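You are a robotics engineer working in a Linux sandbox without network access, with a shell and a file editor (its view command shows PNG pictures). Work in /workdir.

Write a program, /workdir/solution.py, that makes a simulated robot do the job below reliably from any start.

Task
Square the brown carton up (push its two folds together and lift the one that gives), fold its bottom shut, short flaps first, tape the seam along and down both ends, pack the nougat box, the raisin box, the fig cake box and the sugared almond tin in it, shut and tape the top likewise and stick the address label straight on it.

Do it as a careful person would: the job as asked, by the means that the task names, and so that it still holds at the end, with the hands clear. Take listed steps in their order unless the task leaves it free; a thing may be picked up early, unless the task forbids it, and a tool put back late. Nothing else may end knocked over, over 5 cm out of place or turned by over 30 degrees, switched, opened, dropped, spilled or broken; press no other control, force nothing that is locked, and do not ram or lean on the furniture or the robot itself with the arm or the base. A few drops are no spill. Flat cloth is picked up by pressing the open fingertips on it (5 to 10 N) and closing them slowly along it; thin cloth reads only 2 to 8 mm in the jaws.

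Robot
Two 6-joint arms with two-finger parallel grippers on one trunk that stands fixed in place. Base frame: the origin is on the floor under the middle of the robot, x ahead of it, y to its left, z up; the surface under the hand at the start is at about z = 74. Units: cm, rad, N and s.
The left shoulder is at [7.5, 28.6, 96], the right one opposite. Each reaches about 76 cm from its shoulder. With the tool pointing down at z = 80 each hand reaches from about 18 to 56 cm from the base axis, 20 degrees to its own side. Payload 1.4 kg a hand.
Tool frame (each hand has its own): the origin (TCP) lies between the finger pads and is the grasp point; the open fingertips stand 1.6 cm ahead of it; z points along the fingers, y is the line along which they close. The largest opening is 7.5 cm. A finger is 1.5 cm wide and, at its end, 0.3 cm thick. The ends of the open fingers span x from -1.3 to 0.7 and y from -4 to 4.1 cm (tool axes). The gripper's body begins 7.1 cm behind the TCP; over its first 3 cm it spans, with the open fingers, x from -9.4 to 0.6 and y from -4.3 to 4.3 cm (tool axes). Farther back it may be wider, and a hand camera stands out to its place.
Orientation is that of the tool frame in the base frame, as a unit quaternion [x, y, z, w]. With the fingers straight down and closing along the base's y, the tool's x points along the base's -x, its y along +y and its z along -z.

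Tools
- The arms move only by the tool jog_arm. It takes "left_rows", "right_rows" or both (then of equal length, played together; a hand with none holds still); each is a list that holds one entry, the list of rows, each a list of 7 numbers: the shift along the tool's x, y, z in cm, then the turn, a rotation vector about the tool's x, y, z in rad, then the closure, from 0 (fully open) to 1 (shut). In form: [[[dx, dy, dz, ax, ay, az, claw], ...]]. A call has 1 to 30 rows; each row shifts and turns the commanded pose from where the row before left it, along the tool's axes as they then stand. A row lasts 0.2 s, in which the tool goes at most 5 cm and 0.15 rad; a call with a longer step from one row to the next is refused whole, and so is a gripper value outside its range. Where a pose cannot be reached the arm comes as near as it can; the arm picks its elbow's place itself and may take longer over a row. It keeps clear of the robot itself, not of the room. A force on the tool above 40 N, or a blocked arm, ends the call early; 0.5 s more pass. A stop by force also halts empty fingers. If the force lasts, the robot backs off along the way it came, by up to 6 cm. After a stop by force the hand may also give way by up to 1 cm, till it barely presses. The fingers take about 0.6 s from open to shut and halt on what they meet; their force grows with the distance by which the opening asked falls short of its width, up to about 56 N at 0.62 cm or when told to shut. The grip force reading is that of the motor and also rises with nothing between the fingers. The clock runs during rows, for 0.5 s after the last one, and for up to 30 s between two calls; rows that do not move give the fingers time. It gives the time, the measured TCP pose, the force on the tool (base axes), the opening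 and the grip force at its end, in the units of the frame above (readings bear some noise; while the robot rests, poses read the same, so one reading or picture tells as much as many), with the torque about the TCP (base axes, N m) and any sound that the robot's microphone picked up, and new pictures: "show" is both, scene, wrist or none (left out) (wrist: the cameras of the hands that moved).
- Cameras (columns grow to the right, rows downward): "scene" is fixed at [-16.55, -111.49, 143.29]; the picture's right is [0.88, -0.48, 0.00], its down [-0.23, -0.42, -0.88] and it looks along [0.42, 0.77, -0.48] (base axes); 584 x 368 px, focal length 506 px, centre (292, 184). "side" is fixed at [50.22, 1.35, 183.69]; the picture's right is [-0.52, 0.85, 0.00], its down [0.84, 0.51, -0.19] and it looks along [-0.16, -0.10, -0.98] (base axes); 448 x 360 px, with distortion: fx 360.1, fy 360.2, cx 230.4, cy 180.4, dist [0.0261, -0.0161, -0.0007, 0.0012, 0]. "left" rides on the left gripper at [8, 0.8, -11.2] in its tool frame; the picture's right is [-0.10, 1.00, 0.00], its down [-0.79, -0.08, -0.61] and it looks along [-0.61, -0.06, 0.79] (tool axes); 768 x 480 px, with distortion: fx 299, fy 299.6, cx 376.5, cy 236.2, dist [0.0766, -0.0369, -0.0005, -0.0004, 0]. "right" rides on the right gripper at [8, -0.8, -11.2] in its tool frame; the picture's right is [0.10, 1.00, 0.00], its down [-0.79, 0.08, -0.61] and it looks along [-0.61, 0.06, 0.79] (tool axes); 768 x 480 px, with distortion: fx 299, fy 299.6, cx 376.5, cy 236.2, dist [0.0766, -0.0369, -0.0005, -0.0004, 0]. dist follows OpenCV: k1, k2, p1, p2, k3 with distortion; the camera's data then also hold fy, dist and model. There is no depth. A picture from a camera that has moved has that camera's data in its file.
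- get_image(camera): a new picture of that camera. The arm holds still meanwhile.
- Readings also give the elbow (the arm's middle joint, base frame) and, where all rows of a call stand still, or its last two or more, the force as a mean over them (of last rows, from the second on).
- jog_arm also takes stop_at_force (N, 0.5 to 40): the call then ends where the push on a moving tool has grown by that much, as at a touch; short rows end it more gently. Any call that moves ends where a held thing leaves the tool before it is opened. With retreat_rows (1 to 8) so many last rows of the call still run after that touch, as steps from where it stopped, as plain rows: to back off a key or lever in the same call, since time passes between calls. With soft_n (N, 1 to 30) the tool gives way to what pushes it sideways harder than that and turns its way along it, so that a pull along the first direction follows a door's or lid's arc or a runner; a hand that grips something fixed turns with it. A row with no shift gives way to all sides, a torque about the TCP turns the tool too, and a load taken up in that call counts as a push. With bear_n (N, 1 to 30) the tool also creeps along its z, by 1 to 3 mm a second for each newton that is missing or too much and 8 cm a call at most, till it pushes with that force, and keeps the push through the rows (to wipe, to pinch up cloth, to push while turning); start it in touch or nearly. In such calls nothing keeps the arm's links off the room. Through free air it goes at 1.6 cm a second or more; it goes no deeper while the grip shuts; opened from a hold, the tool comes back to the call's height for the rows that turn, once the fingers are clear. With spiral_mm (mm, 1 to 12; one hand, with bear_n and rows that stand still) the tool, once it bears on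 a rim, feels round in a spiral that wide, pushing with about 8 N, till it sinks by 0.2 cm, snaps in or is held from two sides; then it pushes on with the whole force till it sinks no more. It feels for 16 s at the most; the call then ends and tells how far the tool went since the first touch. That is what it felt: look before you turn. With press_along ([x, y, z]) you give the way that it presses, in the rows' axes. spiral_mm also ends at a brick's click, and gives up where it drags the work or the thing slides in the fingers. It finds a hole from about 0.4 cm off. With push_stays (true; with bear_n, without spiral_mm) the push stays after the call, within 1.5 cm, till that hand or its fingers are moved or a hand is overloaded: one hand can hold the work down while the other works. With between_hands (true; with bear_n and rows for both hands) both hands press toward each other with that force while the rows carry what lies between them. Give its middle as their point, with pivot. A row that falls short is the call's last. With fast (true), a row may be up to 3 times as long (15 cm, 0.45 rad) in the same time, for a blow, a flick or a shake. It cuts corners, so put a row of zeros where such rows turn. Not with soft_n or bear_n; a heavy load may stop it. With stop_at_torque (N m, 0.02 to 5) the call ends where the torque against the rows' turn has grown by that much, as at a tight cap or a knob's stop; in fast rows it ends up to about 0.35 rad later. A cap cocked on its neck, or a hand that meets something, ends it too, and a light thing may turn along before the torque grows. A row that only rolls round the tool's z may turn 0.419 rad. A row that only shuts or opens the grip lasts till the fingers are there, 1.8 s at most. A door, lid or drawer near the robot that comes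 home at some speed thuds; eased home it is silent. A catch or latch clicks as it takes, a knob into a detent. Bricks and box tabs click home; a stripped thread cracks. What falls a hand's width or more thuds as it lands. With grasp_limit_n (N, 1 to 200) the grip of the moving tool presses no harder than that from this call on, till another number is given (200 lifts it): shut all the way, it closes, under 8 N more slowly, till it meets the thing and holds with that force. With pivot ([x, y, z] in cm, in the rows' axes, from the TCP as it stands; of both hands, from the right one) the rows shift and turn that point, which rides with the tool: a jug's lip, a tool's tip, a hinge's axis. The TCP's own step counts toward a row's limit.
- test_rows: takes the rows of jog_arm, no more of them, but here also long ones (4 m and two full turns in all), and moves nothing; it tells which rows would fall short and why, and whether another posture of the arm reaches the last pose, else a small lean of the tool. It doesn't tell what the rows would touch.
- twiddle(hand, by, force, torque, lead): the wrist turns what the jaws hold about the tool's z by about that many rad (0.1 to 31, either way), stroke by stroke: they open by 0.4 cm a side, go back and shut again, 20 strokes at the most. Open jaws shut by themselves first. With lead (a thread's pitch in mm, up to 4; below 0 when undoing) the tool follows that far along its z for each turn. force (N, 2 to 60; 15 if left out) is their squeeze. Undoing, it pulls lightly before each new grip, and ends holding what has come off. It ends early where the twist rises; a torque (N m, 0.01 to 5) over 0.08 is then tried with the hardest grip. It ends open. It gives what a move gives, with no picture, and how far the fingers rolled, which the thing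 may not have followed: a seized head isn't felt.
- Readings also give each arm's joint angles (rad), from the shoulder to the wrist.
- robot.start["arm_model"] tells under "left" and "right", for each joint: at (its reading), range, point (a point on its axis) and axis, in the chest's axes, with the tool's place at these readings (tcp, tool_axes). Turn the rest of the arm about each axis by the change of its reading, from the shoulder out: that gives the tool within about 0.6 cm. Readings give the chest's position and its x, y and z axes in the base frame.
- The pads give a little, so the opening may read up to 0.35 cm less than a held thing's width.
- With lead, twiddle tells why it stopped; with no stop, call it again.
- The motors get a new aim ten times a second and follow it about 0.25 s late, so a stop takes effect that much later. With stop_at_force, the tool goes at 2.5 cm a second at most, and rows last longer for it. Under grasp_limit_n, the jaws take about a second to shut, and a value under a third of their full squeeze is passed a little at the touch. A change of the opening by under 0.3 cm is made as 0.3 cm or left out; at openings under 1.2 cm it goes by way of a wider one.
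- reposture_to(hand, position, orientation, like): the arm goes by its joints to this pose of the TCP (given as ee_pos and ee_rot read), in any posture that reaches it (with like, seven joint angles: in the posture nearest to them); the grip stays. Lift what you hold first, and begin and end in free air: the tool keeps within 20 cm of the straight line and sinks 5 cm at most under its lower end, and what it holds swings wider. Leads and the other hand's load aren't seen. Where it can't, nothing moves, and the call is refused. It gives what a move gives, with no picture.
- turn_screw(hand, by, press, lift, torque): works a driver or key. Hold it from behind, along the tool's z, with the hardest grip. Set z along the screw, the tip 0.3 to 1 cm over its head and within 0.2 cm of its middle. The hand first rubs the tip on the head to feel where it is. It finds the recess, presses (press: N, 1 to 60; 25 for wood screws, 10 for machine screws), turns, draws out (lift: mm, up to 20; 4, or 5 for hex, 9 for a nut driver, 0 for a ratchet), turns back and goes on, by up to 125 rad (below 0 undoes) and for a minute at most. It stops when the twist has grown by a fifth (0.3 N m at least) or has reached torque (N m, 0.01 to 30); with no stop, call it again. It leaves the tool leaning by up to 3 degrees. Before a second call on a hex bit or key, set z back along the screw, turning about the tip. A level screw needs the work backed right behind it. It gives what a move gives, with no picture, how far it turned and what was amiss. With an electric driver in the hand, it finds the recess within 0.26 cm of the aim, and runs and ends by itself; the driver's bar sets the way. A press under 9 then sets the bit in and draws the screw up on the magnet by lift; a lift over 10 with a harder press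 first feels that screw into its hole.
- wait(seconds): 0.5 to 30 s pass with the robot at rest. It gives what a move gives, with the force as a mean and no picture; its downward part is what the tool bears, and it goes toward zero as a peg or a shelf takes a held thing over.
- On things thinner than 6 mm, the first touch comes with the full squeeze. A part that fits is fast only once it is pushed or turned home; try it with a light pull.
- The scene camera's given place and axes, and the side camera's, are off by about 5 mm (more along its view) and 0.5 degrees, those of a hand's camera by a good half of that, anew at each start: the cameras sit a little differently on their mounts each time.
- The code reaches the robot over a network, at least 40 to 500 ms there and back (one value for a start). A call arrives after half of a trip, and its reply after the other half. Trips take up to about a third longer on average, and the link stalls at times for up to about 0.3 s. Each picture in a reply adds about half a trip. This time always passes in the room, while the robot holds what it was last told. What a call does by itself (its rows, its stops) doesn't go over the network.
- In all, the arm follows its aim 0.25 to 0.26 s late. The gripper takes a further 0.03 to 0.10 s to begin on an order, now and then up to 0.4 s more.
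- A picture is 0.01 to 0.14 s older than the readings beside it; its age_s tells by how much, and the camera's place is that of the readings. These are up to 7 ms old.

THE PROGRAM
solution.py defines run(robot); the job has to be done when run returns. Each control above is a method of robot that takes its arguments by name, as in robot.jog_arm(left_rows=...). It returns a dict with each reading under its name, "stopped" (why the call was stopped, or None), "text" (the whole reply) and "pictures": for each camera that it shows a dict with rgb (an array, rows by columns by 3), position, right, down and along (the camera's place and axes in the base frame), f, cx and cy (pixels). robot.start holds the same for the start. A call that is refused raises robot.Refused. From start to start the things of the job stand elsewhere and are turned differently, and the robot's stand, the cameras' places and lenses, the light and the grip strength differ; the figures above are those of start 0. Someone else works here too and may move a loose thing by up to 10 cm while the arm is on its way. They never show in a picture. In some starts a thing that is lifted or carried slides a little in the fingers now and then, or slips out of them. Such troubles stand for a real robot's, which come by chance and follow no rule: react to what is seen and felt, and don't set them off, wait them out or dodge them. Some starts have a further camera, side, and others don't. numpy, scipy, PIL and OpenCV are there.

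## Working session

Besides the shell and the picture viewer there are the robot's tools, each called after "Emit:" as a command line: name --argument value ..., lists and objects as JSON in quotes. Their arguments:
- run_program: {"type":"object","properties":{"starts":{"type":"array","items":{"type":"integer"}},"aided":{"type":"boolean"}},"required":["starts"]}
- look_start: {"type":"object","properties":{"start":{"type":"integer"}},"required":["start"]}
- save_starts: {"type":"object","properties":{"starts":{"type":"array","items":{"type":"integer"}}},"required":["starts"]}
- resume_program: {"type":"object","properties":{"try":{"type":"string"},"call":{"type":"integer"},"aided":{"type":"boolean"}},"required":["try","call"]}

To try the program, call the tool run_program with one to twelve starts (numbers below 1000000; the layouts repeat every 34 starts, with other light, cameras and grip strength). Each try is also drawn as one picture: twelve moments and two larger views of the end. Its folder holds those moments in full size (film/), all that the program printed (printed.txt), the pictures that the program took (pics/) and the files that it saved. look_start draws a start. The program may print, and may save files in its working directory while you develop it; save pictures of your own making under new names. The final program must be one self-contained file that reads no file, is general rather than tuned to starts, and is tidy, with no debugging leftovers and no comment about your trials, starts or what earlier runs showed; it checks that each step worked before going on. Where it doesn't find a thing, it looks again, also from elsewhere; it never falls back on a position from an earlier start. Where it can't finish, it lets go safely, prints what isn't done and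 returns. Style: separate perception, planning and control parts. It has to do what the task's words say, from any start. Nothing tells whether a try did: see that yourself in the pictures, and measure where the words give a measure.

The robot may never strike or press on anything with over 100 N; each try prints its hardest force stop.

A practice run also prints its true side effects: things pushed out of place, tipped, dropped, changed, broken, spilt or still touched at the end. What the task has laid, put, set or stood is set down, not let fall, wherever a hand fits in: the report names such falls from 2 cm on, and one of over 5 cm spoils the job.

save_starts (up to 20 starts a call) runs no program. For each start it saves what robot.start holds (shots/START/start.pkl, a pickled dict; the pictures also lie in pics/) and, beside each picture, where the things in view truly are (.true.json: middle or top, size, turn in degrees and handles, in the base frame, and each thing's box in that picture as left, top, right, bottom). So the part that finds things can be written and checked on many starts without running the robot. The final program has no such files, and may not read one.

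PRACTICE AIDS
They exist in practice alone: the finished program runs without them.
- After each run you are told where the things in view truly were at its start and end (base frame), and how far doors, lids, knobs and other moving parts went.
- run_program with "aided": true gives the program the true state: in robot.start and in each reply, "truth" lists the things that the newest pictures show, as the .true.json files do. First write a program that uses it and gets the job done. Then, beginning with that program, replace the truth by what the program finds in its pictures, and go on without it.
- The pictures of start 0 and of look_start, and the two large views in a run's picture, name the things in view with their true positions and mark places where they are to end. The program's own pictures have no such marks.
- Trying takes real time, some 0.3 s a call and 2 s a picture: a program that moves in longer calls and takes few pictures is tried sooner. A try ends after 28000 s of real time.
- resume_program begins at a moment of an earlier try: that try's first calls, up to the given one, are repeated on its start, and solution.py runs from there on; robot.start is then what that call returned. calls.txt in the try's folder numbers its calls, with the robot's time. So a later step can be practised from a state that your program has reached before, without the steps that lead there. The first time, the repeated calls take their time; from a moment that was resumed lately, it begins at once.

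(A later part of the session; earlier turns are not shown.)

```bash
cd /workdir && ls && wc -l src/*.py dev/dbg.py tools/vis.py tools/dry.py tools/build.py && cat dev/dbg.py && cat tools/build.py
```

```text
dev
pics
runs
shots
solution.py
src
start0
tools
view
   157 src/a_geometry.py
    98 src/b_arms.py
    78 src/c_shapes.py
   252 src/d_vision.py
   267 src/e_world.py
   142 src/f_room.py
   634 src/g_plans.py
   252 src/h_rig.py
    72 src/i_eyes.py
   481 src/j_skills.py
    61 src/k_job.py
    91 dev/dbg.py
    97 tools/vis.py
    71 tools/dry.py
    12 tools/build.py
  2765 total


# ---- development only
import json, pickle, time, base64, zlib, re, sys, traceback
np.set_printoptions(precision=1, suppress=True, linewidth=200)
LOG, TRUTH, STATES, CALLS, T0 = [], {}, {}, [0], time.time()
TRACE = open('trace.txt', 'w')
def tidy(s): return re.sub(r'(?<=\d)\.(?=[ \]])', '', re.sub(r'\[ +', '[', re.sub(' +', ' ', s)))
def say(*a, loud=False):
    s = tidy('#%d ' % CALLS[0] + ' '.join('%.2f' % v if isinstance(v, float) else str(v) for v in a))
    TRACE.write(s + '\n'); TRACE.flush()
    if loud: print(s)
def _truths(reply):
    for t in reply.get('truth') or []:
        TRUTH[t['name'].replace('brown carton ', '').replace('brown carton', 'front wall')] = dict(t, call=CALLS[0])
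def _where():
    f, o = sys._getframe(2), []
    while f and len(o) < 3:
        if not isinstance(f.f_locals.get('self'), Rig) and f.f_code.co_name[0] not in '<_': o.append('%s:%d' % (f.f_code.co_name, f.f_lineno))
        f = f.f_back
    return ' '.join(o)
_call = Rig.call
def _dcall(self, name, **args):
    r = _call(self, name, **args); CALLS[0] += 1; _truths(r)
    LOG.append(dict({k: v for k, v in r.items() if k not in ('pictures', 'text')}, call=CALLS[0], name=name, args=args, where=_where(), real=time.time() - T0,
                    err={h: a.error for h, a in self.arms.items()}, flaws={h: self.world.belief[h].copy() for h in HANDS}))
    for k, v in r.items():
        if 'out of reach' in k: say('!!', k[:5], str(v)[:110], _where(), loud=True)
    if r.get('stopped'): say('!!', r['stopped'][:110], _where(), loud=True)
    if r.get('heard'): say('heard', r['heard'])
    for c, p in (r.get('pictures') or {}).items():
        cv2.imwrite('c%03d_%s.png' % (CALLS[0], c), p['rgb'][:, :, ::-1])
        json.dump({k: np.asarray(v).tolist() for k, v in p.items() if k != 'rgb'}, open('c%03d_%s.json' % (CALLS[0], c), 'w'))
    return r
Rig.call = _dcall
def true_state():
    """middle pose (z toward the top), shear, top flaps, bottom flaps of the newest truth; None if too few parts"""
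    T = {k: v for k, v in TRUTH.items() if v['call'] >= CALLS[0] - 3}
    th = next((T[k]['now'] for k in ('left wall', 'right wall') if k in T), None)
    if th is None: return None
    cs = cos_sin; d = vec(-cs(th)[0], cs(th)[1], 0); n = vec(cs(th)[1], cs(th)[0], 0); a, b = [], []
    for w, (c, out) in {'front': (vec(0, -7.5, 0), -Y), 'back': (vec(0, -7.5, 0) + 15 * d, Y), 'left': (vec(11, -7.5, 0) + 7.5 * d, n), 'right': (vec(-11, -7.5, 0) + 7.5 * d, -n)}.items():
        if w + ' wall' in T: a.append(c); b.append(T[w + ' wall']['centre'])
        for end, sg in (('bottom', -1), ('top', 1)):
            t = T.get('%s %s flap' % (w, end))
            if t: co, si = cs(t['now']); a.append(c + Z * sg * ((4.8 if w in ('front', 'back') else 4.4) + 3.75 * co) - out * 3.75 * si); b.append(t['centre'])
    if len(a) < 4: return None
    a, b = np.array(a), np.array(b, float); R = Rotation.align_vectors(b - b.mean(0), a - a.mean(0))[0].as_matrix(); K = Pose(b.mean(0) - R @ a.mean(0), R)
    fl = lambda end: np.array([T.get('%s %s flap' % (w, end), {}).get('now', np.nan) for w in ('left', 'back', 'right', 'front')])
    return K @ Pose((-7.5 * cs(th)[0], -7.5 + 7.5 * cs(th)[1], 0)), 90 - th, fl('top'), fl('bottom')
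def true_text(name='carton'):
    if name != 'carton':
        t = TRUTH.get({'gun': 'red tape gun', 'feeder': 'address label', 'label': 'address label'}.get(name, name))
        return '' if not t or t['call'] < CALLS[0] - 14 else 'TRUE %s y%s t%s' % (np.array(t['centre']), t.get('yaw'), t.get('tilt'))
    st = true_state()
    if not st: return ''
    M, sh, top, bot = st; up = M.R[2, 2]
    if abs(up) > 0.9: return 'TRUE %s yaw %.0f sh %.0f up%s low%s' % (M.p, M.yaw, sh * np.sign(up), *[f.round() for f in ((top, bot) if up > 0 else (bot[[0, 3, 2, 1]], top[[0, 3, 2, 1]]))])
    return 'TRUE %s z-axis %.0f/%.0f sh %.0f T%s B%s' % (M.p, heading(M.R[:, 2]), math.degrees(math.asin(up)), sh, top.round(), bot.round())
#FLAT
def _flat(v):
    if isinstance(v, partial): return ('PARTIAL', _flat(v.func), _flat(list(v.args)), _flat(v.keywords))
    if callable(v) and hasattr(v, '__name__'): return ('NAME', v.__name__)
    if type(v).__name__ in globals() and hasattr(v, '__dict__'): return ('OBJ', type(v).__name__, _flat({k: x for k, x in vars(v).items() if k not in ('robot', 'rig', 'world', 'eyes', 'last')}))
    if isinstance(v, dict): return {k: _flat(x) for k, x in v.items()}
    if isinstance(v, list): return [_flat(x) for x in v]
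    return v
def _unflat(v):
    if isinstance(v, tuple) and v and isinstance(v[0], str):
        if v[0] == 'PARTIAL': return partial(_unflat(v[1]), *_unflat(v[2]), **_unflat(v[3]))
        if v[0] == 'NAME': return globals()[v[1]]
        if v[0] == 'OBJ': o = object.__new__(globals()[v[1]]); vars(o).update(_unflat(v[2])); return o
    if isinstance(v, dict): return {k: _unflat(x) for k, x in v.items()}
    if isinstance(v, list): return [_unflat(x) for x in v]
    return v
#FLAT
def mark(job, name):
    STATES[name] = dict(call=CALLS[0], name=name, parts=[_flat(o)[2] for o in (job, job.world, job.rig)], truth=dict(TRUTH))
    pickle.dump(STATES, open('states.pkl', 'wb')); pickle.dump(LOG, open('log.pkl', 'wb'))
    say('== mark', name, 'sim %.0f real %.0f' % (next((r['time'] for r in LOG[::-1] if 'time' in r), 0), time.time() - T0))
def restore(job):
    if not RESUME: return None
    s = pickle.loads(zlib.decompress(base64.b64decode(RESUME)))
    for o, part in zip((job, job.world, job.rig), s['parts']): vars(o).update(_unflat(part))
    job.rig.take(job.rig.robot.start); CALLS[0] = s['call']; TRUTH.update(s['truth'])
    return s['name']
_find = World.find
def _dfind(self, views, name, *a, **k):
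    t = time.time(); ok = _find(self, views, name, *a, **k)
    say('find', name, *((self.belief[name], '%.0f %.2f' % self.last.support(name)) if ok else ('NONE',)), true_text(name), '%.0fs' % (time.time() - t)); return ok
World.find = _dfind
#!/usr/bin/env python3
# build.py final | dev/x.py [run start mark]  -> solution.py
import sys,pickle,base64,zlib,glob
src=''.join(open(f).read() for f in sorted(glob.glob('/workdir/src/[a-z]_*.py')))
if sys.argv[1]!='final':
    res=''
    if len(sys.argv)>2:
        d=glob.glob('/workdir/runs/%03d_start%s'%(int(sys.argv[2]),sys.argv[3]))[0]
        s=pickle.load(open(d+'/states.pkl','rb'))[sys.argv[4]]
        res=base64.b64encode(zlib.compress(pickle.dumps(s))).decode(); print('resume',d,s['call'])
    src+=open('/workdir/dev/dbg.py').read()+'\nRESUME = %r\n'%res+open(sys.argv[1]).read()
compile(src,'solution.py','exec'); open('/workdir/solution.py','w').write(src); print(len(src.splitlines()),'lines')
```

```bash
cd /workdir && cat tools/vis.py && cat tools/dry.py && cat tools/sub.py
```

```text
import sys,json,glob,pickle,time,os
os.environ.setdefault('OPENBLAS_NUM_THREADS','1')
for _f in sorted(glob.glob('/workdir/src/[a-z]_*.py')): exec(compile(open(_f).read(),_f,'exec'))
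np.set_printoptions(precision=2,suppress=True,linewidth=200)
def rundir(n,s='*'): return glob.glob('/workdir/runs/%03d_start%s'%(int(n),s))[0]
def tool_of(r,h): return Pose(r[h+'_ee_pos'],Rotation.from_quat(r[h+'_ee_rot']).as_matrix())
def load(path,reply):
    p=json.load(open(path+'.json')); p['rgb']=cv2.imread(path+'.png')[:,:,::-1].copy()
    v=View(path.split('_')[-1],p); v.rgb=p['rgb']; v.tool=tool_of(reply,v.name) if v.name in HANDS else None
    v.arms=[b for h in HANDS for b in arm_blocks(h,tool_of(reply,h),reply[h+'_finger_gap'])]
    return v
def things(s):
    T={}
    for f in [f for k in range(s%34,1000,34) for f in glob.glob('/workdir/shots/%d/pics/*.true.json'%k)]:
        j=json.load(open(f))
        for t in (j if isinstance(j,list) else j['things']): T[t['name']]=t
    return T
def draw(view,e,found=None,scale=1,hid=True):
    im=cv2.resize(view.rgb[:,:,::-1],None,fx=scale,fy=scale,interpolation=cv2.INTER_CUBIC)
    if hid:
        g=np.stack(np.meshgrid(np.arange(im.shape[1]),np.arange(im.shape[0])),-1)/scale
        m=view.hidden(g,np.median(e.distance) if len(e.distance) else 200); im[m,0]=np.minimum(im[m,0].astype(int)+70,255)
    for i,(u,a,o) in enumerate(zip(e.uv,e.along,e.outer)):
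        f=1 if found is None else found[i]
        col=((0,255,0) if o else (255,255,0)) if f>0.35 else ((0,0,255) if o else (255,0,255))
        cv2.line(im,*[tuple((((u+k*a+0.5)*scale-0.5)*16).round().astype(int).tolist()) for k in (-.3,.3)],col,1,cv2.LINE_AA,4)
    return im
def sheet(ims,cols,s=1,path='/workdir/view/a.png'):
    w,h=int(ims[0].shape[1]*s),int(ims[0].shape[0]*s)
    ims=[cv2.resize(i,(w,h),interpolation=cv2.INTER_AREA) for i in ims]
    while len(ims)%cols: ims.append(ims[0]*0)
    cv2.imwrite(path,np.vstack([np.hstack(ims[i:i+cols]) for i in range(0,len(ims),cols)]))
def text(im,s): cv2.putText(im,s,(4,20),0,.7,(0,255,255),2); return im
def log_of(d):
    L=pickle.load(open(d+'/log.pkl','rb')); last={}
    for r in L:
        for k,v in last.items(): r.setdefault(k,v)
        last={k:v for k,v in r.items() if k.startswith(HANDS)}
    return L
def start_views(s):
    r=pickle.load(open('/workdir/shots/%d/start.pkl'%s,'rb')); V={}
    for n,p in r['pictures'].items():
        v=V[n]=View(n,p); v.tool=tool_of(r,n) if n in HANDS else None; v.rgb=p['rgb']; v.arms=[b for h in HANDS for b in arm_blocks(h,tool_of(r,h),r[h+'_finger_gap'])]
    return r,V
def true_flat(T):
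    t=T['brown carton back wall']; return on_table(*t['centre'][:2],heading(-np.array(t['axis'])))@Pose((0,4,0))
def true_blocks(T):
    b=carton_blocks(lying(true_flat(T),88),88)
    if 'address label' in T: t=T['address label']; b+=feeder_blocks(on_table(*t['centre'][:2],t['yaw']+90))
    for n in GOODS:
        if n in T: b+=goods_blocks(n,on_table(*T[n]['centre'][:2],T[n]['yaw']))
    return b
def truth_of(r):
    return {t['name'].replace('brown carton ', '').replace('brown carton', 'front wall'):t for t in r.get('truth') or []}
def true_state(T):
    """middle pose (z toward top), shear, top flaps, bottom flaps; None if too few parts"""
    th=next((T[k]['now'] for k in ('left wall','right wall') if k in T),None)
    if th is None: return None
    cs=cos_sin; d=vec(-cs(th)[0],cs(th)[1],0); n=vec(cs(th)[1],cs(th)[0],0)
    mid={'front':(vec(0,-7.5,0),-Y),'back':(vec(0,-7.5,0)+15*d,Y),'left':(vec(11,-7.5,0)+7.5*d,n),'right':(vec(-11,-7.5,0)+7.5*d,-n)}
    a,b=[],[]
    for w,(c,out) in mid.items():
        if w+' wall' in T: a.append(c); b.append(T[w+' wall']['centre'])
        for end,sg in (('bottom',-1),('top',1)):
            t=T.get('%s %s flap'%(w,end))
            if t:
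                co,si=cs(t['now']); a.append(c+Z*sg*((4.8 if w in('front','back') else 4.4)+3.75*co)-out*3.75*si); b.append(t['centre'])
    if len(a)<4: return None
    a,b=np.array(a),np.array(b,float); R=Rotation.align_vectors(b-b.mean(0),a-a.mean(0))[0].as_matrix(); K=Pose(b.mean(0)-R@a.mean(0),R)
    fl=lambda end:np.array([T.get('%s %s flap'%(w,end),{}).get('now',np.nan) for w in ('left','back','right','front')])
    return K@Pose((-7.5*cs(th)[0],-7.5+7.5*cs(th)[1],0)),90-th,fl('top'),fl('bottom')
def upright(st):
    """x,y,yaw,shear,upper flaps; height; lower flaps"""
    M,sh,top,bot=st
    if M.R[2,2]>0.97: return np.r_[M.p[:2],M.yaw,sh,top],M.p[2]-74,bot
    if M.R[2,2]<-0.97: return np.r_[M.p[:2],M.yaw,-sh,bot[[0,3,2,1]]],M.p[2]-74,top[[0,3,2,1]]

def oracle(s,goods=True):
    """a world with the true layout"""
    S=pickle.load(open('/workdir/tools/surv_s.pkl','rb'))[s%34]; T=things(s); W=World()
    if s%34==8: S['table'][1]=55
    for n in ('table','gun','poster'): W.put(n,LOOKS[n][0],S[n],[.3]*3)
    F=true_flat(T)@Pose(Y*3.5); W.put('carton',flat_carton,(*F.p[:2],F.yaw),[.3]*3)
    t=T['address label']; W.put('feeder',feeder_blocks,(*t['centre'][:2],wrap(t['yaw']+90)),[.3]*3)
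    for n in GOODS if goods else ():
        if n in T: W.put(n,LOOKS[n][0],(*T[n]['centre'][:2],T[n]['yaw']),[.3]*3)
    return W

exec(open('/workdir/dev/dbg.py').read().split('#FLAT')[1])
def world_of(d,name):
    s=pickle.load(open(d+'/states.pkl','rb'))[name]; W=World(); vars(W).update(_unflat(s['parts'][1])); return W
def view_of(d,call,W):
    L=log_of(d); f=glob.glob(d+'/c%03d_*.png'%call)[0][:-4]; r=L[[x['call'] for x in L].index(call)]
    v=load(f,r); v.arms=[b for h in HANDS for b in arm_blocks(h,W.tool(h,tool_of(r,h)),r[h+'_finger_gap'])]
    if v.name in HANDS:
        k=v.tool@W.tool(v.name,v.tool).inv(); v.arms=[Block(k@b.pose,2*b.half,None,b.form) for b in v.arms]
    W.balance(v); return v
# dry.py "range(34)" [v]: the whole job on a kinematic stand-in, with true places
exec(open('/workdir/tools/vis.py').read())
import traceback
V=len(sys.argv)>2
class Fake:
    Refused=KeyError
    def __init__(s,k): s.start=pickle.load(open('/workdir/shots/%d/start.pkl'%[j for j in range(k%34,1000,34) if os.path.exists('/workdir/shots/%d/start.pkl'%j)][0],'rb'))
def note(s):
    if s.split(':')[0] not in [n.split(':')[0] for n in NOTES]: NOTES.append(s)
def jog(self,steps,options):
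    global SIM,NC; SIM+=0.2*len(steps)+0.8; NC+=1
    where=sys._getframe(2).f_code.co_name; f=sys._getframe(2)
    while isinstance(f.f_locals.get('self'),(Rig,Eyes)): f=f.f_back
    tag='%s%d'%(f.f_code.co_name,f.f_lineno)
    for h in steps[0]:
        arm=self.arms[h]; q=np.array([solve_arm(h,s[h].pose)[0] for s in steps]); ms=[solve_arm(h,s[h].command) for s in steps]
        m=min(min(st,*(a-JOINT_LOW),*(JOINT_HIGH-a)) for a,st in ms)
        if m<0.0: note('%s %s J:%.2f'%(tag,h[0],m))
        if where!='travel':
            room=self.room(h,None,('carton',*[n for n in CUR if n in self.world.shapes])); room.others=None; g=room.gaps(q)
            if g[:,:2].min()<-0.3: note('%s %s trunk:%.1f'%(tag,h[0],g[:,:2].min()))
            if g[:,3:].min()<0.2: note('%s %s thing:%.1f'%(tag,h[0],g[:,3:].min()))
        arm.aim=steps[-1][h]; arm.at=arm.aim.pose
        arm.gap=FULL_GAP*(1-arm.aim.claw) if arm.aim.claw<1 else f.f_locals.get('width',arm.gap if arm.weight else 0.3)
    a=arms_apart(*[np.array([solve_arm(h,s[h].command if h in s else self.arms[h].aim.command)[0] for s in steps]) for h in HANDS]).min()
    if a<1.5: note('%s apart:%.1f'%(tag,a))
Rig.jog=jog
def wait(self,t):
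    global SIM; SIM+=t
Rig.wait=wait
Rig.skim=lambda self,h,way,reach,hover:(self.move(**{h:self.goal(h).shifted(way*1.8+Z*(TABLE+hover-(self.goal(h)@TIP)[2]))}),self.goal(h))[1]
def see(self,name,*hands,guesses=()):
    global NP; NP+=len(hands)+2
    if guesses: self.world.expect(name,*guesses[0])
    return [1]
Eyes.see=see; Eyes.views=lambda *a:[]; World.colour=lambda *a:None; World.update=lambda *a:True
def survey(self):
    o=oracle(S); 
    for n in o.shapes: self.world.put(n,o.shapes[n],o.belief[n],[.3]*3)
    self.world.floor=TABLE; self.rest(*HANDS)
Eyes.survey=survey
Skill.insist=lambda self,step,*a:step(*a)
_take=Handling.take
def take(self,plan,*a):
    CUR[:]=[plan.thing]
    if plan.wants(self.world).max()>2.5: note('take %s lack:%.0f'%(plan.thing[:3],plan.wants(self.world).max()))
    _take(self,plan,*a)
Handling.take=take
_sd=Handling.set_down
def sd(self,plan):
    CUR[:]=[plan.thing]
    if plan.thing!='gun': DID.append('%s(%.0f,%.0f)%s'%(plan.thing[:3],*plan.place.p[:2],'!%.0f'%plan.lack if plan.lack>1.5 else ''))
    _sd(self,plan)
Handling.set_down=sd
_st=Sliding.stroke
def st(self,w):
    r=_st(self,w); DID.append('slide%s%.1f'%(''.join(h[0] for h in r.points),r.shares[-1]) if r else 'NOSLIDE'); return r
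Sliding.stroke=st
_bo=Bringing.options.__func__
Bringing.options=classmethod(lambda c,*a:(DID.append('bring'),_bo(c,*a))[1])
for S in eval(sys.argv[1]):
    NOTES,DID,CUR,SIM,NC,NP=[],[],[],0,0,0; t0=time.time(); job=Job(Fake(S))
    for words,action in job.steps():
        t=time.time(); s0=SIM
        if 'label' in words: CUR[:]=['feeder']
        try: action()
        except Trouble as e:
            tb=[f for f in traceback.extract_tb(e.__traceback__) if 'skills' in f.filename]
            NOTES.append('TROUBLE %s: %s (%s)'%(words,e,' '.join('%s%d'%(f.name,f.lineno) for f in tb))); break
        if V: print('   %-36s sim %3.0f cpu %.1f'%(words,SIM-s0,time.time()-t))
    print(S,'sim %.0f calls %d pics %d cpu %.0f'%(SIM,NC,NP,time.time()-t0),' '.join(DID),'|','; '.join(NOTES),flush=True)
def sub(path, *pairs):
    path='/workdir/'+path; s=open(path).read()
    for a,b in pairs:
        assert s.count(a)==1,(path,a,s.count(a)); s=s.replace(a,b)
    open(path,'w').write(s)
def cut(path,a,b,new):
    """replace from the start of a up to (not including) b; b None: to the end"""
    path='/workdir/'+path; s=open(path).read(); assert s.count(a)==1,(a,s.count(a)); i=s.index(a); j=len(s) if b is None else s.index(b,i+1)
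    open(path,'w').write(s[:i]+new+s[j:])
```

```bash
cd /workdir && cat src/a_geometry.py src/b_arms.py src/c_shapes.py
```

```text
"""Squares a flat carton up, folds and tapes its bottom, packs four goods in it, shuts and tapes it and labels it."""
import contextlib
import copy
import math
from functools import partial

import cv2
import numpy as np
from scipy import ndimage, optimize, spatial
from scipy.spatial.transform import Rotation

# ======================================================================================================================
# Geometry (cm; degrees, save for joint angles and rotation vectors)
# ======================================================================================================================
X, Y, Z = np.eye(3)
TABLE = 74.0
HANDS = ('left', 'right')


def vec(*a):
    return np.array(a, float)


def norm(v):
    return np.linalg.norm(v, axis=-1)


def unit(v):
    v = np.asarray(v, float)
    return v / np.maximum(norm(v), 1e-9)[..., None]


def cos_sin(degrees):
    return math.cos(math.radians(degrees)), math.sin(math.radians(degrees))


def from_rotvec(v):
    return cv2.Rodrigues(np.array(v, float))[0]


def rotvec(R):
    return Rotation.from_matrix(R).as_rotvec()


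def rot(axis, degrees):
    return from_rotvec(axis * math.radians(degrees))


def wrap(degrees, period=360.0):
    return (degrees + period / 2) % period - period / 2


def heading(v):
    return math.degrees(math.atan2(v[1], v[0]))


def ramp(v, low, high):
    return np.clip((v - low) / (high - low), 0, 1)


def aim(z, x_hint):
    """Orientation with the given z axis and its x axis as near to the hint as can be."""
    z = unit(z)
    x = unit(x_hint - z * (x_hint @ z))
    return np.column_stack([x, np.cross(z, x), z])


def down(yaw=0.0, tilt=0.0):
    """Tool facing yaw with the fingers down, then swung forward by tilt."""
    return rot(Z, yaw) @ rot(Y, -tilt) @ np.diag([-1.0, 1.0, -1.0])


class Pose:
    """A rigid transform."""

    def __init__(self, p=(0, 0, 0), R=None):
        self.p = np.array(p, float)
        self.R = np.eye(3) if R is None else R

    def __matmul__(self, other):
        if isinstance(other, Pose):
            return Pose(self.R @ other.p + self.p, self.R @ other.R)
        return np.asarray(other, float) @ self.R.T + self.p

    @property
    def yaw(self):
        return heading(self.R[:, 0])

    def inv(self):
        return Pose(-self.R.T @ self.p, self.R.T)

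    def shifted(self, d):
        return Pose(self.p + d, self.R)

    def ahead(self, distance):
        return self.shifted(self.R[:, 2] * distance)

    def spun(self, degrees):
        """Turned about its own z axis."""
        return Pose(self.p, self.R @ rot(Z, degrees))

    def nudged(self, v):
        """Shifted by v[:3] and turned about its origin by the rotation vector v[3:], both in the outer axes."""
        return Pose(self.p + v[:3], from_rotvec(v[3:]) @ self.R)

    def toward(self, other, t):
        return Pose(self.p + (other.p - self.p) * t, self.R @ from_rotvec(rotvec(self.R.T @ other.R) * t))

    def gap(self, other):
        """Distance (cm) and angle (rad) to another pose."""
        return norm(other.p - self.p), norm(rotvec(self.R.T @ other.R))


def on_table(x, y, yaw=0.0):
    return Pose((x, y, TABLE), rot(Z, yaw))


def unit_prism(sides):
    """Face normals and offsets of a box or drum that spans -1 to 1, and its edges: their ends and their two faces."""
    turn = np.arange(sides) * 2 * math.pi / sides
    reach = math.sqrt(2) if sides == 4 else 1.0
    corners = reach * np.c_[np.cos(turn - math.pi / sides), np.sin(turn - math.pi / sides), 0 * turn]
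    normals = np.r_[np.c_[np.cos(turn), np.sin(turn), 0 * turn], [Z, -Z]]
    ends, faces = [], []
    for i, (a, b) in enumerate(zip(corners, np.roll(corners, -1, 0))):
        ends += [(a + Z, b + Z), (a - Z, b - Z), (b - Z, b + Z)]
        faces += [(i, sides), (i, sides + 1), (i, (i + 1) % sides)]
    return normals, np.r_[np.full(sides, reach * math.cos(math.pi / sides)), 1, 1], np.array(ends), np.array(faces)


BOX, DRUM = unit_prism(4), unit_prism(16)


class Block:
    """A box or an upright drum, with the name of its colour if it is to be looked for."""

    def __init__(self, pose, size, paint=None, form=BOX):
        self.pose, self.half, self.paint, self.form = pose, np.array(size, float) / 2, paint, form

    def moved(self, by):
        return Block(by @ self.pose, 2 * self.half, self.paint, self.form)

    def local(self, points):
        return (points - self.pose.p) @ self.pose.R

    def distance(self, points):
        d = abs(self.local(points)) - self.half
        return norm(np.maximum(d, 0)) + np.minimum(d.max(-1), 0)

    def entry(self, eye, points):
        """Where the rays from the eye through the points enter it, as a share of the way to them; inf if they miss."""
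        normals, offsets = self.form[:2]
        start = self.local(eye) / self.half
        closing = (self.local(points) / self.half - start) @ normals.T
        share = (offsets - normals @ start) / np.where(abs(closing) < 1e-9, 1e-9, closing)
        enter, leave = np.where(closing < -1e-9, share, 0).max(1), np.where(closing < -1e-9, np.inf, share).min(1)
        return np.where(enter < leave, enter, np.inf)


# ======================================================================================================================
# The arms' build
# ======================================================================================================================
ARM_BASE = {'left': vec(6, 30, 96), 'right': vec(6, -30, 96)}
UPPER_ARM, FOREARM, FOREARM_BEND = 26.4, math.hypot(24.5, 6.0), math.atan2(6.0, 24.5)
JOINT_LOW = vec(-2.58, -1.53, 0.04, -1.53, -1.53, -2.05)
JOINT_HIGH = vec(2.58, 2.05, 3.05, 1.53, 1.53, 2.05)
JOINT_STIFFNESS = vec(80, 80, 80, 10, 10, 10) * 100
WRIST = vec(-4.4, 0, -16.63)
TIP = vec(-0.25, 0, 1.6)
FULL_GAP = 7.5


def solve_arm(hand, pose):
    """Joint angles (yaw, three pitches, side swing, roll) for a tool pose, and its margin to full stretch (dm)."""
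    base = ARM_BASE[hand]
    wrist = pose @ WRIST
    yaw = math.atan2(wrist[1] - base[1], wrist[0] - base[0])
    c, s = math.cos(yaw), math.sin(yaw)
    M = np.array([[c, s, 0], [-s, c, 0], [0, 0, 1]]) @ pose.R * (-1, 1, -1)
    pitch, roll = math.atan2(M[0, 2], M[2, 2]), math.atan2(M[1, 0], M[1, 1])
    swing = -math.asin(min(max(M[1, 2], -1), 1))
    r = math.hypot(*(wrist - base)[:2]) - 2 + 7.4 * math.sin(pitch)
    h = wrist[2] - base[2] + 7.4 * math.cos(pitch)
    span = math.hypot(r, h)
    bend = math.acos(min(max((span ** 2 - UPPER_ARM ** 2 - FOREARM ** 2) / (2 * UPPER_ARM * FOREARM), -1), 1))
    lean = math.atan2(r, h) - math.atan2(FOREARM * math.sin(bend), UPPER_ARM + FOREARM * math.cos(bend))
    elbow = bend + FOREARM_BEND
    q = vec(yaw, lean, elbow, (pitch - lean - elbow + 2 * math.pi) % (2 * math.pi) - math.pi, swing, roll)
    return q, (UPPER_ARM + FOREARM - span) / 10


def joint_axes(hand, q):
    """Axes of the six joints, a point on each, and the tool's pose."""
    R = from_rotvec(Z * q[0])
    side, out = R[:, 1], R[:, 0]
    shoulder = ARM_BASE[hand] + 2 * out
    elbow = shoulder + UPPER_ARM * (out * math.sin(q[1]) + Z * math.cos(q[1]))
    a = q[1] + q[2] - FOREARM_BEND
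    joint4 = elbow + FOREARM * (out * math.sin(a) + Z * math.cos(a))
    R = R @ from_rotvec(Y * (q[1] + q[2] + q[3] - math.pi))
    wrist, swing_axis = joint4 - 7.4 * R[:, 2], R[:, 0]
    R = R @ from_rotvec(X * q[4]) @ from_rotvec(Z * q[5])
    return (np.array([Z, side, side, side, swing_axis, R[:, 2]]),
            np.array([ARM_BASE[hand], shoulder, elbow, joint4, wrist, wrist]), Pose(wrist, R * (-1, 1, -1)) @ Pose(-WRIST))


def tool_pose(hand, q):
    return joint_axes(hand, q)[2]


def turns(axis, angles):
    """Rotation matrices about a base axis (0, 1 or 2) for many angles."""
    i, j = (axis + 1) % 3, (axis + 2) % 3
    R = np.zeros((len(angles), 3, 3))
    R[:, axis, axis], R[:, i, i], R[:, j, j] = 1, np.cos(angles), np.cos(angles)
    R[:, j, i], R[:, i, j] = np.sin(angles), -np.sin(angles)
    return R


def hand_balls(gap):
    """Balls (x, y, z, radius, in tool axes) that cover the gripper and, last, its camera."""
    finger = [(-0.25, 0.15, 1.1, 0.6), (-0.4, 0.3, -0.3, 0.9), (-2, 0.3, -0.6, 0.7), (-0.6, 0.6, -2.6, 1.1),
              (-3.6, 0.6, -2.6, 1.0), (-0.7, 1.0, -5.2, 1.3), (-3.5, 1.0, -5.2, 1.3), (-6, 0.9, -4.7, 1.2), (-8.4, 1.0, -6, 1.2)]
    body = [(x, y, -8.3, 1.7) for x in (-0.9, -4.4, -7.9) for y in (-2.9, 0, 2.9)]
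    rest = [(-4.4, 0, -12, 3.1), (0.5, 0, -12.3, 1.2), (4.2, 0, -12.3, 1.2), (8.4, 0, -12, 2.1)]
    fingers = [(x, side * (y + gap / 2), z, r) for x, y, z, r in finger for side in (1, -1)]
    return np.array([(-4.4, 0, -10, 3.0)] + fingers + body + rest, float)


def arm_balls(hand, q, own):
    """Centres (n, m, 3) and radii (m) of balls that cover what rides on the tool and the arm, for n postures."""
    q = np.atleast_2d(q)
    R = turns(2, q[:, 0])
    out = R[:, :, 0]
    way = lambda a: out * np.sin(a)[:, None] + Z * np.cos(a)[:, None]
    elbow = ARM_BASE[hand] + 2 * out + UPPER_ARM * way(q[:, 1])
    joint4 = elbow + FOREARM * way(q[:, 1] + q[:, 2] - FOREARM_BEND)
    R = R @ turns(1, q[:, 1:4].sum(1) - math.pi)
    wrist = joint4 - 7.4 * R[:, :, 2]
    links = [wrist, wrist + 5.6 * R[:, :, 0], joint4, 0.7 * joint4 + 0.3 * elbow, 0.4 * joint4 + 0.6 * elbow, elbow]
    R = R @ turns(0, q[:, 4]) @ turns(2, q[:, 5]) * (-1, 1, -1)
    tool = wrist[:, None] + (own[:, :3] - WRIST) @ R.transpose(0, 2, 1)
    return np.concatenate([tool, np.stack(links, 1)], 1), np.r_[own[:, 3], 4.2, 4.2, 5.2, 3.6, 3.8, 5.0]


def arm_blocks(hand, tool, gap):
    """Blocks that cover an arm, for what it hides in a picture."""
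    _, shoulder, elbow, joint4, wrist, _ = joint_axes(hand, solve_arm(hand, tool)[0])[1]
    links = [(ARM_BASE[hand] - 10 * Z, shoulder, 9), (shoulder, elbow, 9), (elbow, joint4, 9), (joint4, wrist, 9),
             (wrist, tool @ vec(-4.4, 0, -11), 7)]
    blocks = [Block(Pose((a + b) / 2, aim(b - a, X + 0.1 * Y)), (d, d, norm(b - a) + 6), form=DRUM) for a, b, d in links]
    parts = [((-4.4, 0, -8.2), (10.4, 10.4, 3.2))]
    for x, z, wide, thick, long in ((-0.6, 0.4, 2.4, 0.9, 2.6), (-1.6, -2, 4.4, 1.7, 2.4), (-3.8, -5, 9, 2.7, 3.8)):
        parts += [((x, side * (gap + thick - 0.1) / 2, z), (wide, thick, long)) for side in (1, -1)]
    return blocks + [Block(tool @ Pose(at), size) for at, size in parts]


# ======================================================================================================================
# The things' shapes
# ======================================================================================================================
LENGTH, WIDTH, HEIGHT, FLAP, BOARD = 22.0, 15.0, 9.6, 7.5, 0.35
HINGE_DROP = 0.4
TIN = 'sugared almond tin'
GOODS = {'nougat box': ((13.0, 5.2, 2.4), 'red'), 'fig cake box': ((8.0, 5.0, 3.0), 'green'),
         'raisin box': ((8.5, 5.0, 3.6), 'purple'), TIN: ((5.2, 5.2, 5.8), 'tin')}
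LABEL, FEEDER_HEIGHT = (11.4, 7.6), 7.5
BOTTOM_UP, TOP_UP = 17.15, 9.95
LONG_WALL, SHORT_WALL = (WIDTH + BOARD) / 2, (LENGTH + BOARD) / 2
GUN_ROLLER, HANDLE_Y, HANDLE_WIDTH = Pose((10.1, -5.7, 2.9)), 3.05, 2.2


def carton_blocks(middle, shear=0.0, upper=(0, 0, 0, 0), lower=(0, 0, 0, 0)):
    """Walls and flaps about the carton's middle (x along it); flaps at +x, +y, -x and -y, their angles inward."""
    c, s = cos_sin(shear)
    blocks = []
    for i in range(4):
        long = i % 2
        spine = Pose(vec(-s, c, 0) * WIDTH / 2, rot(Z, 90)) if long else Pose(X * LENGTH / 2, rot(Z, shear))
        wall = middle.spun(180 * (i // 2)) @ spine @ Pose(X * BOARD / 2)
        span, height = (LENGTH, HEIGHT) if long else (WIDTH, HEIGHT - 2 * HINGE_DROP)
        blocks.append(Block(wall, (BOARD, span, height), 'brown'))
        for side, angles in ((1, upper), (-1, lower)):
            hinge = wall @ Pose(Z * side * height / 2, rot(Y, -side * angles[i]))
            blocks.append(Block(hinge @ Pose(Z * side * FLAP / 2), (BOARD, span - (0 if long else 1.0), FLAP), 'brown'))
    return blocks


def lying_carton(place, shear=88.0):
    """The carton on a long wall, x along its folds; the place is the middle of the flat one."""
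    c, s = cos_sin(shear)
    return carton_blocks(place @ Pose((0, (WIDTH - WIDTH * s) / 2, BOARD + WIDTH * c / 2), np.array([Z, X, Y])), shear)


def standing_carton(hinge, place, shear, *flaps):
    """The carton with its upper flaps' hinges at that height: on its open top flaps, or on its shut bottom."""
    return carton_blocks(place @ Pose(Z * (hinge - HEIGHT / 2)), shear, flaps, [90 * (hinge == TOP_UP)] * 4)


def toppled_carton(place):
    """The carton on a short wall, with its shut bottom toward +x."""
    return carton_blocks(place @ Pose(Z * (SHORT_WALL + BOARD / 2), rot(Y, -90)), lower=[90] * 4)


def goods_blocks(name, foot):
    size, paint = GOODS[name]
    return [Block(foot @ Pose(Z * size[2] / 2), size, paint, DRUM if paint == 'tin' else BOX)]


def label_blocks(height, foot):
    return [Block(foot @ Pose(Z * height), (*LABEL, 0.02), 'white')]


def feeder_blocks(foot):
    """The feeder with its label, from the table under the label's middle; the label comes out along -x."""
    return [*label_blocks(FEEDER_HEIGHT, foot), Block(foot @ Pose((2.95, 0, 3.8)), (10.9, 11.7, 7.1), 'dark')]


def gun_blocks(foot):
    """The tape gun, from the table under its reel: x from the handle to the roller, y to the blade's side."""
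    reel, roller = foot @ Pose(Z * GUN_ROLLER.p[2]), foot @ GUN_ROLLER
    return [Block(reel, (10.4, 10.4, 4.8), 'reel', DRUM), Block(reel @ Pose(Z * 2.5), (7.15, 7.15, 0.3), 'red', DRUM),
            Block(roller @ Pose((-22.4, HANDLE_Y, 0)), (12.8, 1.95, 2.75), 'red'), Block(roller @ Pose((-0.6, 0.8, 0)), (3.6, 4.2, 5.4))]


def table_blocks(corner):
    """The table's top from its near left corner on, with covers on its far and right sides, which are not looked for."""
    return [Block(corner @ Pose((22, -52, -0.2)), (44, 104, 0.4), 'wood'),
            Block(corner @ Pose((44, -52, -0.2)), (2, 106, 0.9)), Block(corner @ Pose((22, -104, -0.2)), (46, 2, 0.9))]


def poster_blocks(foot):
    """The instruction board, from the middle of its lower edge."""
    return [Block(foot @ Pose(R=rot(Y, -60.8)) @ Pose((15.1, 0, -0.1)), (30.2, 42.3, 0.3), 'paper')]
```

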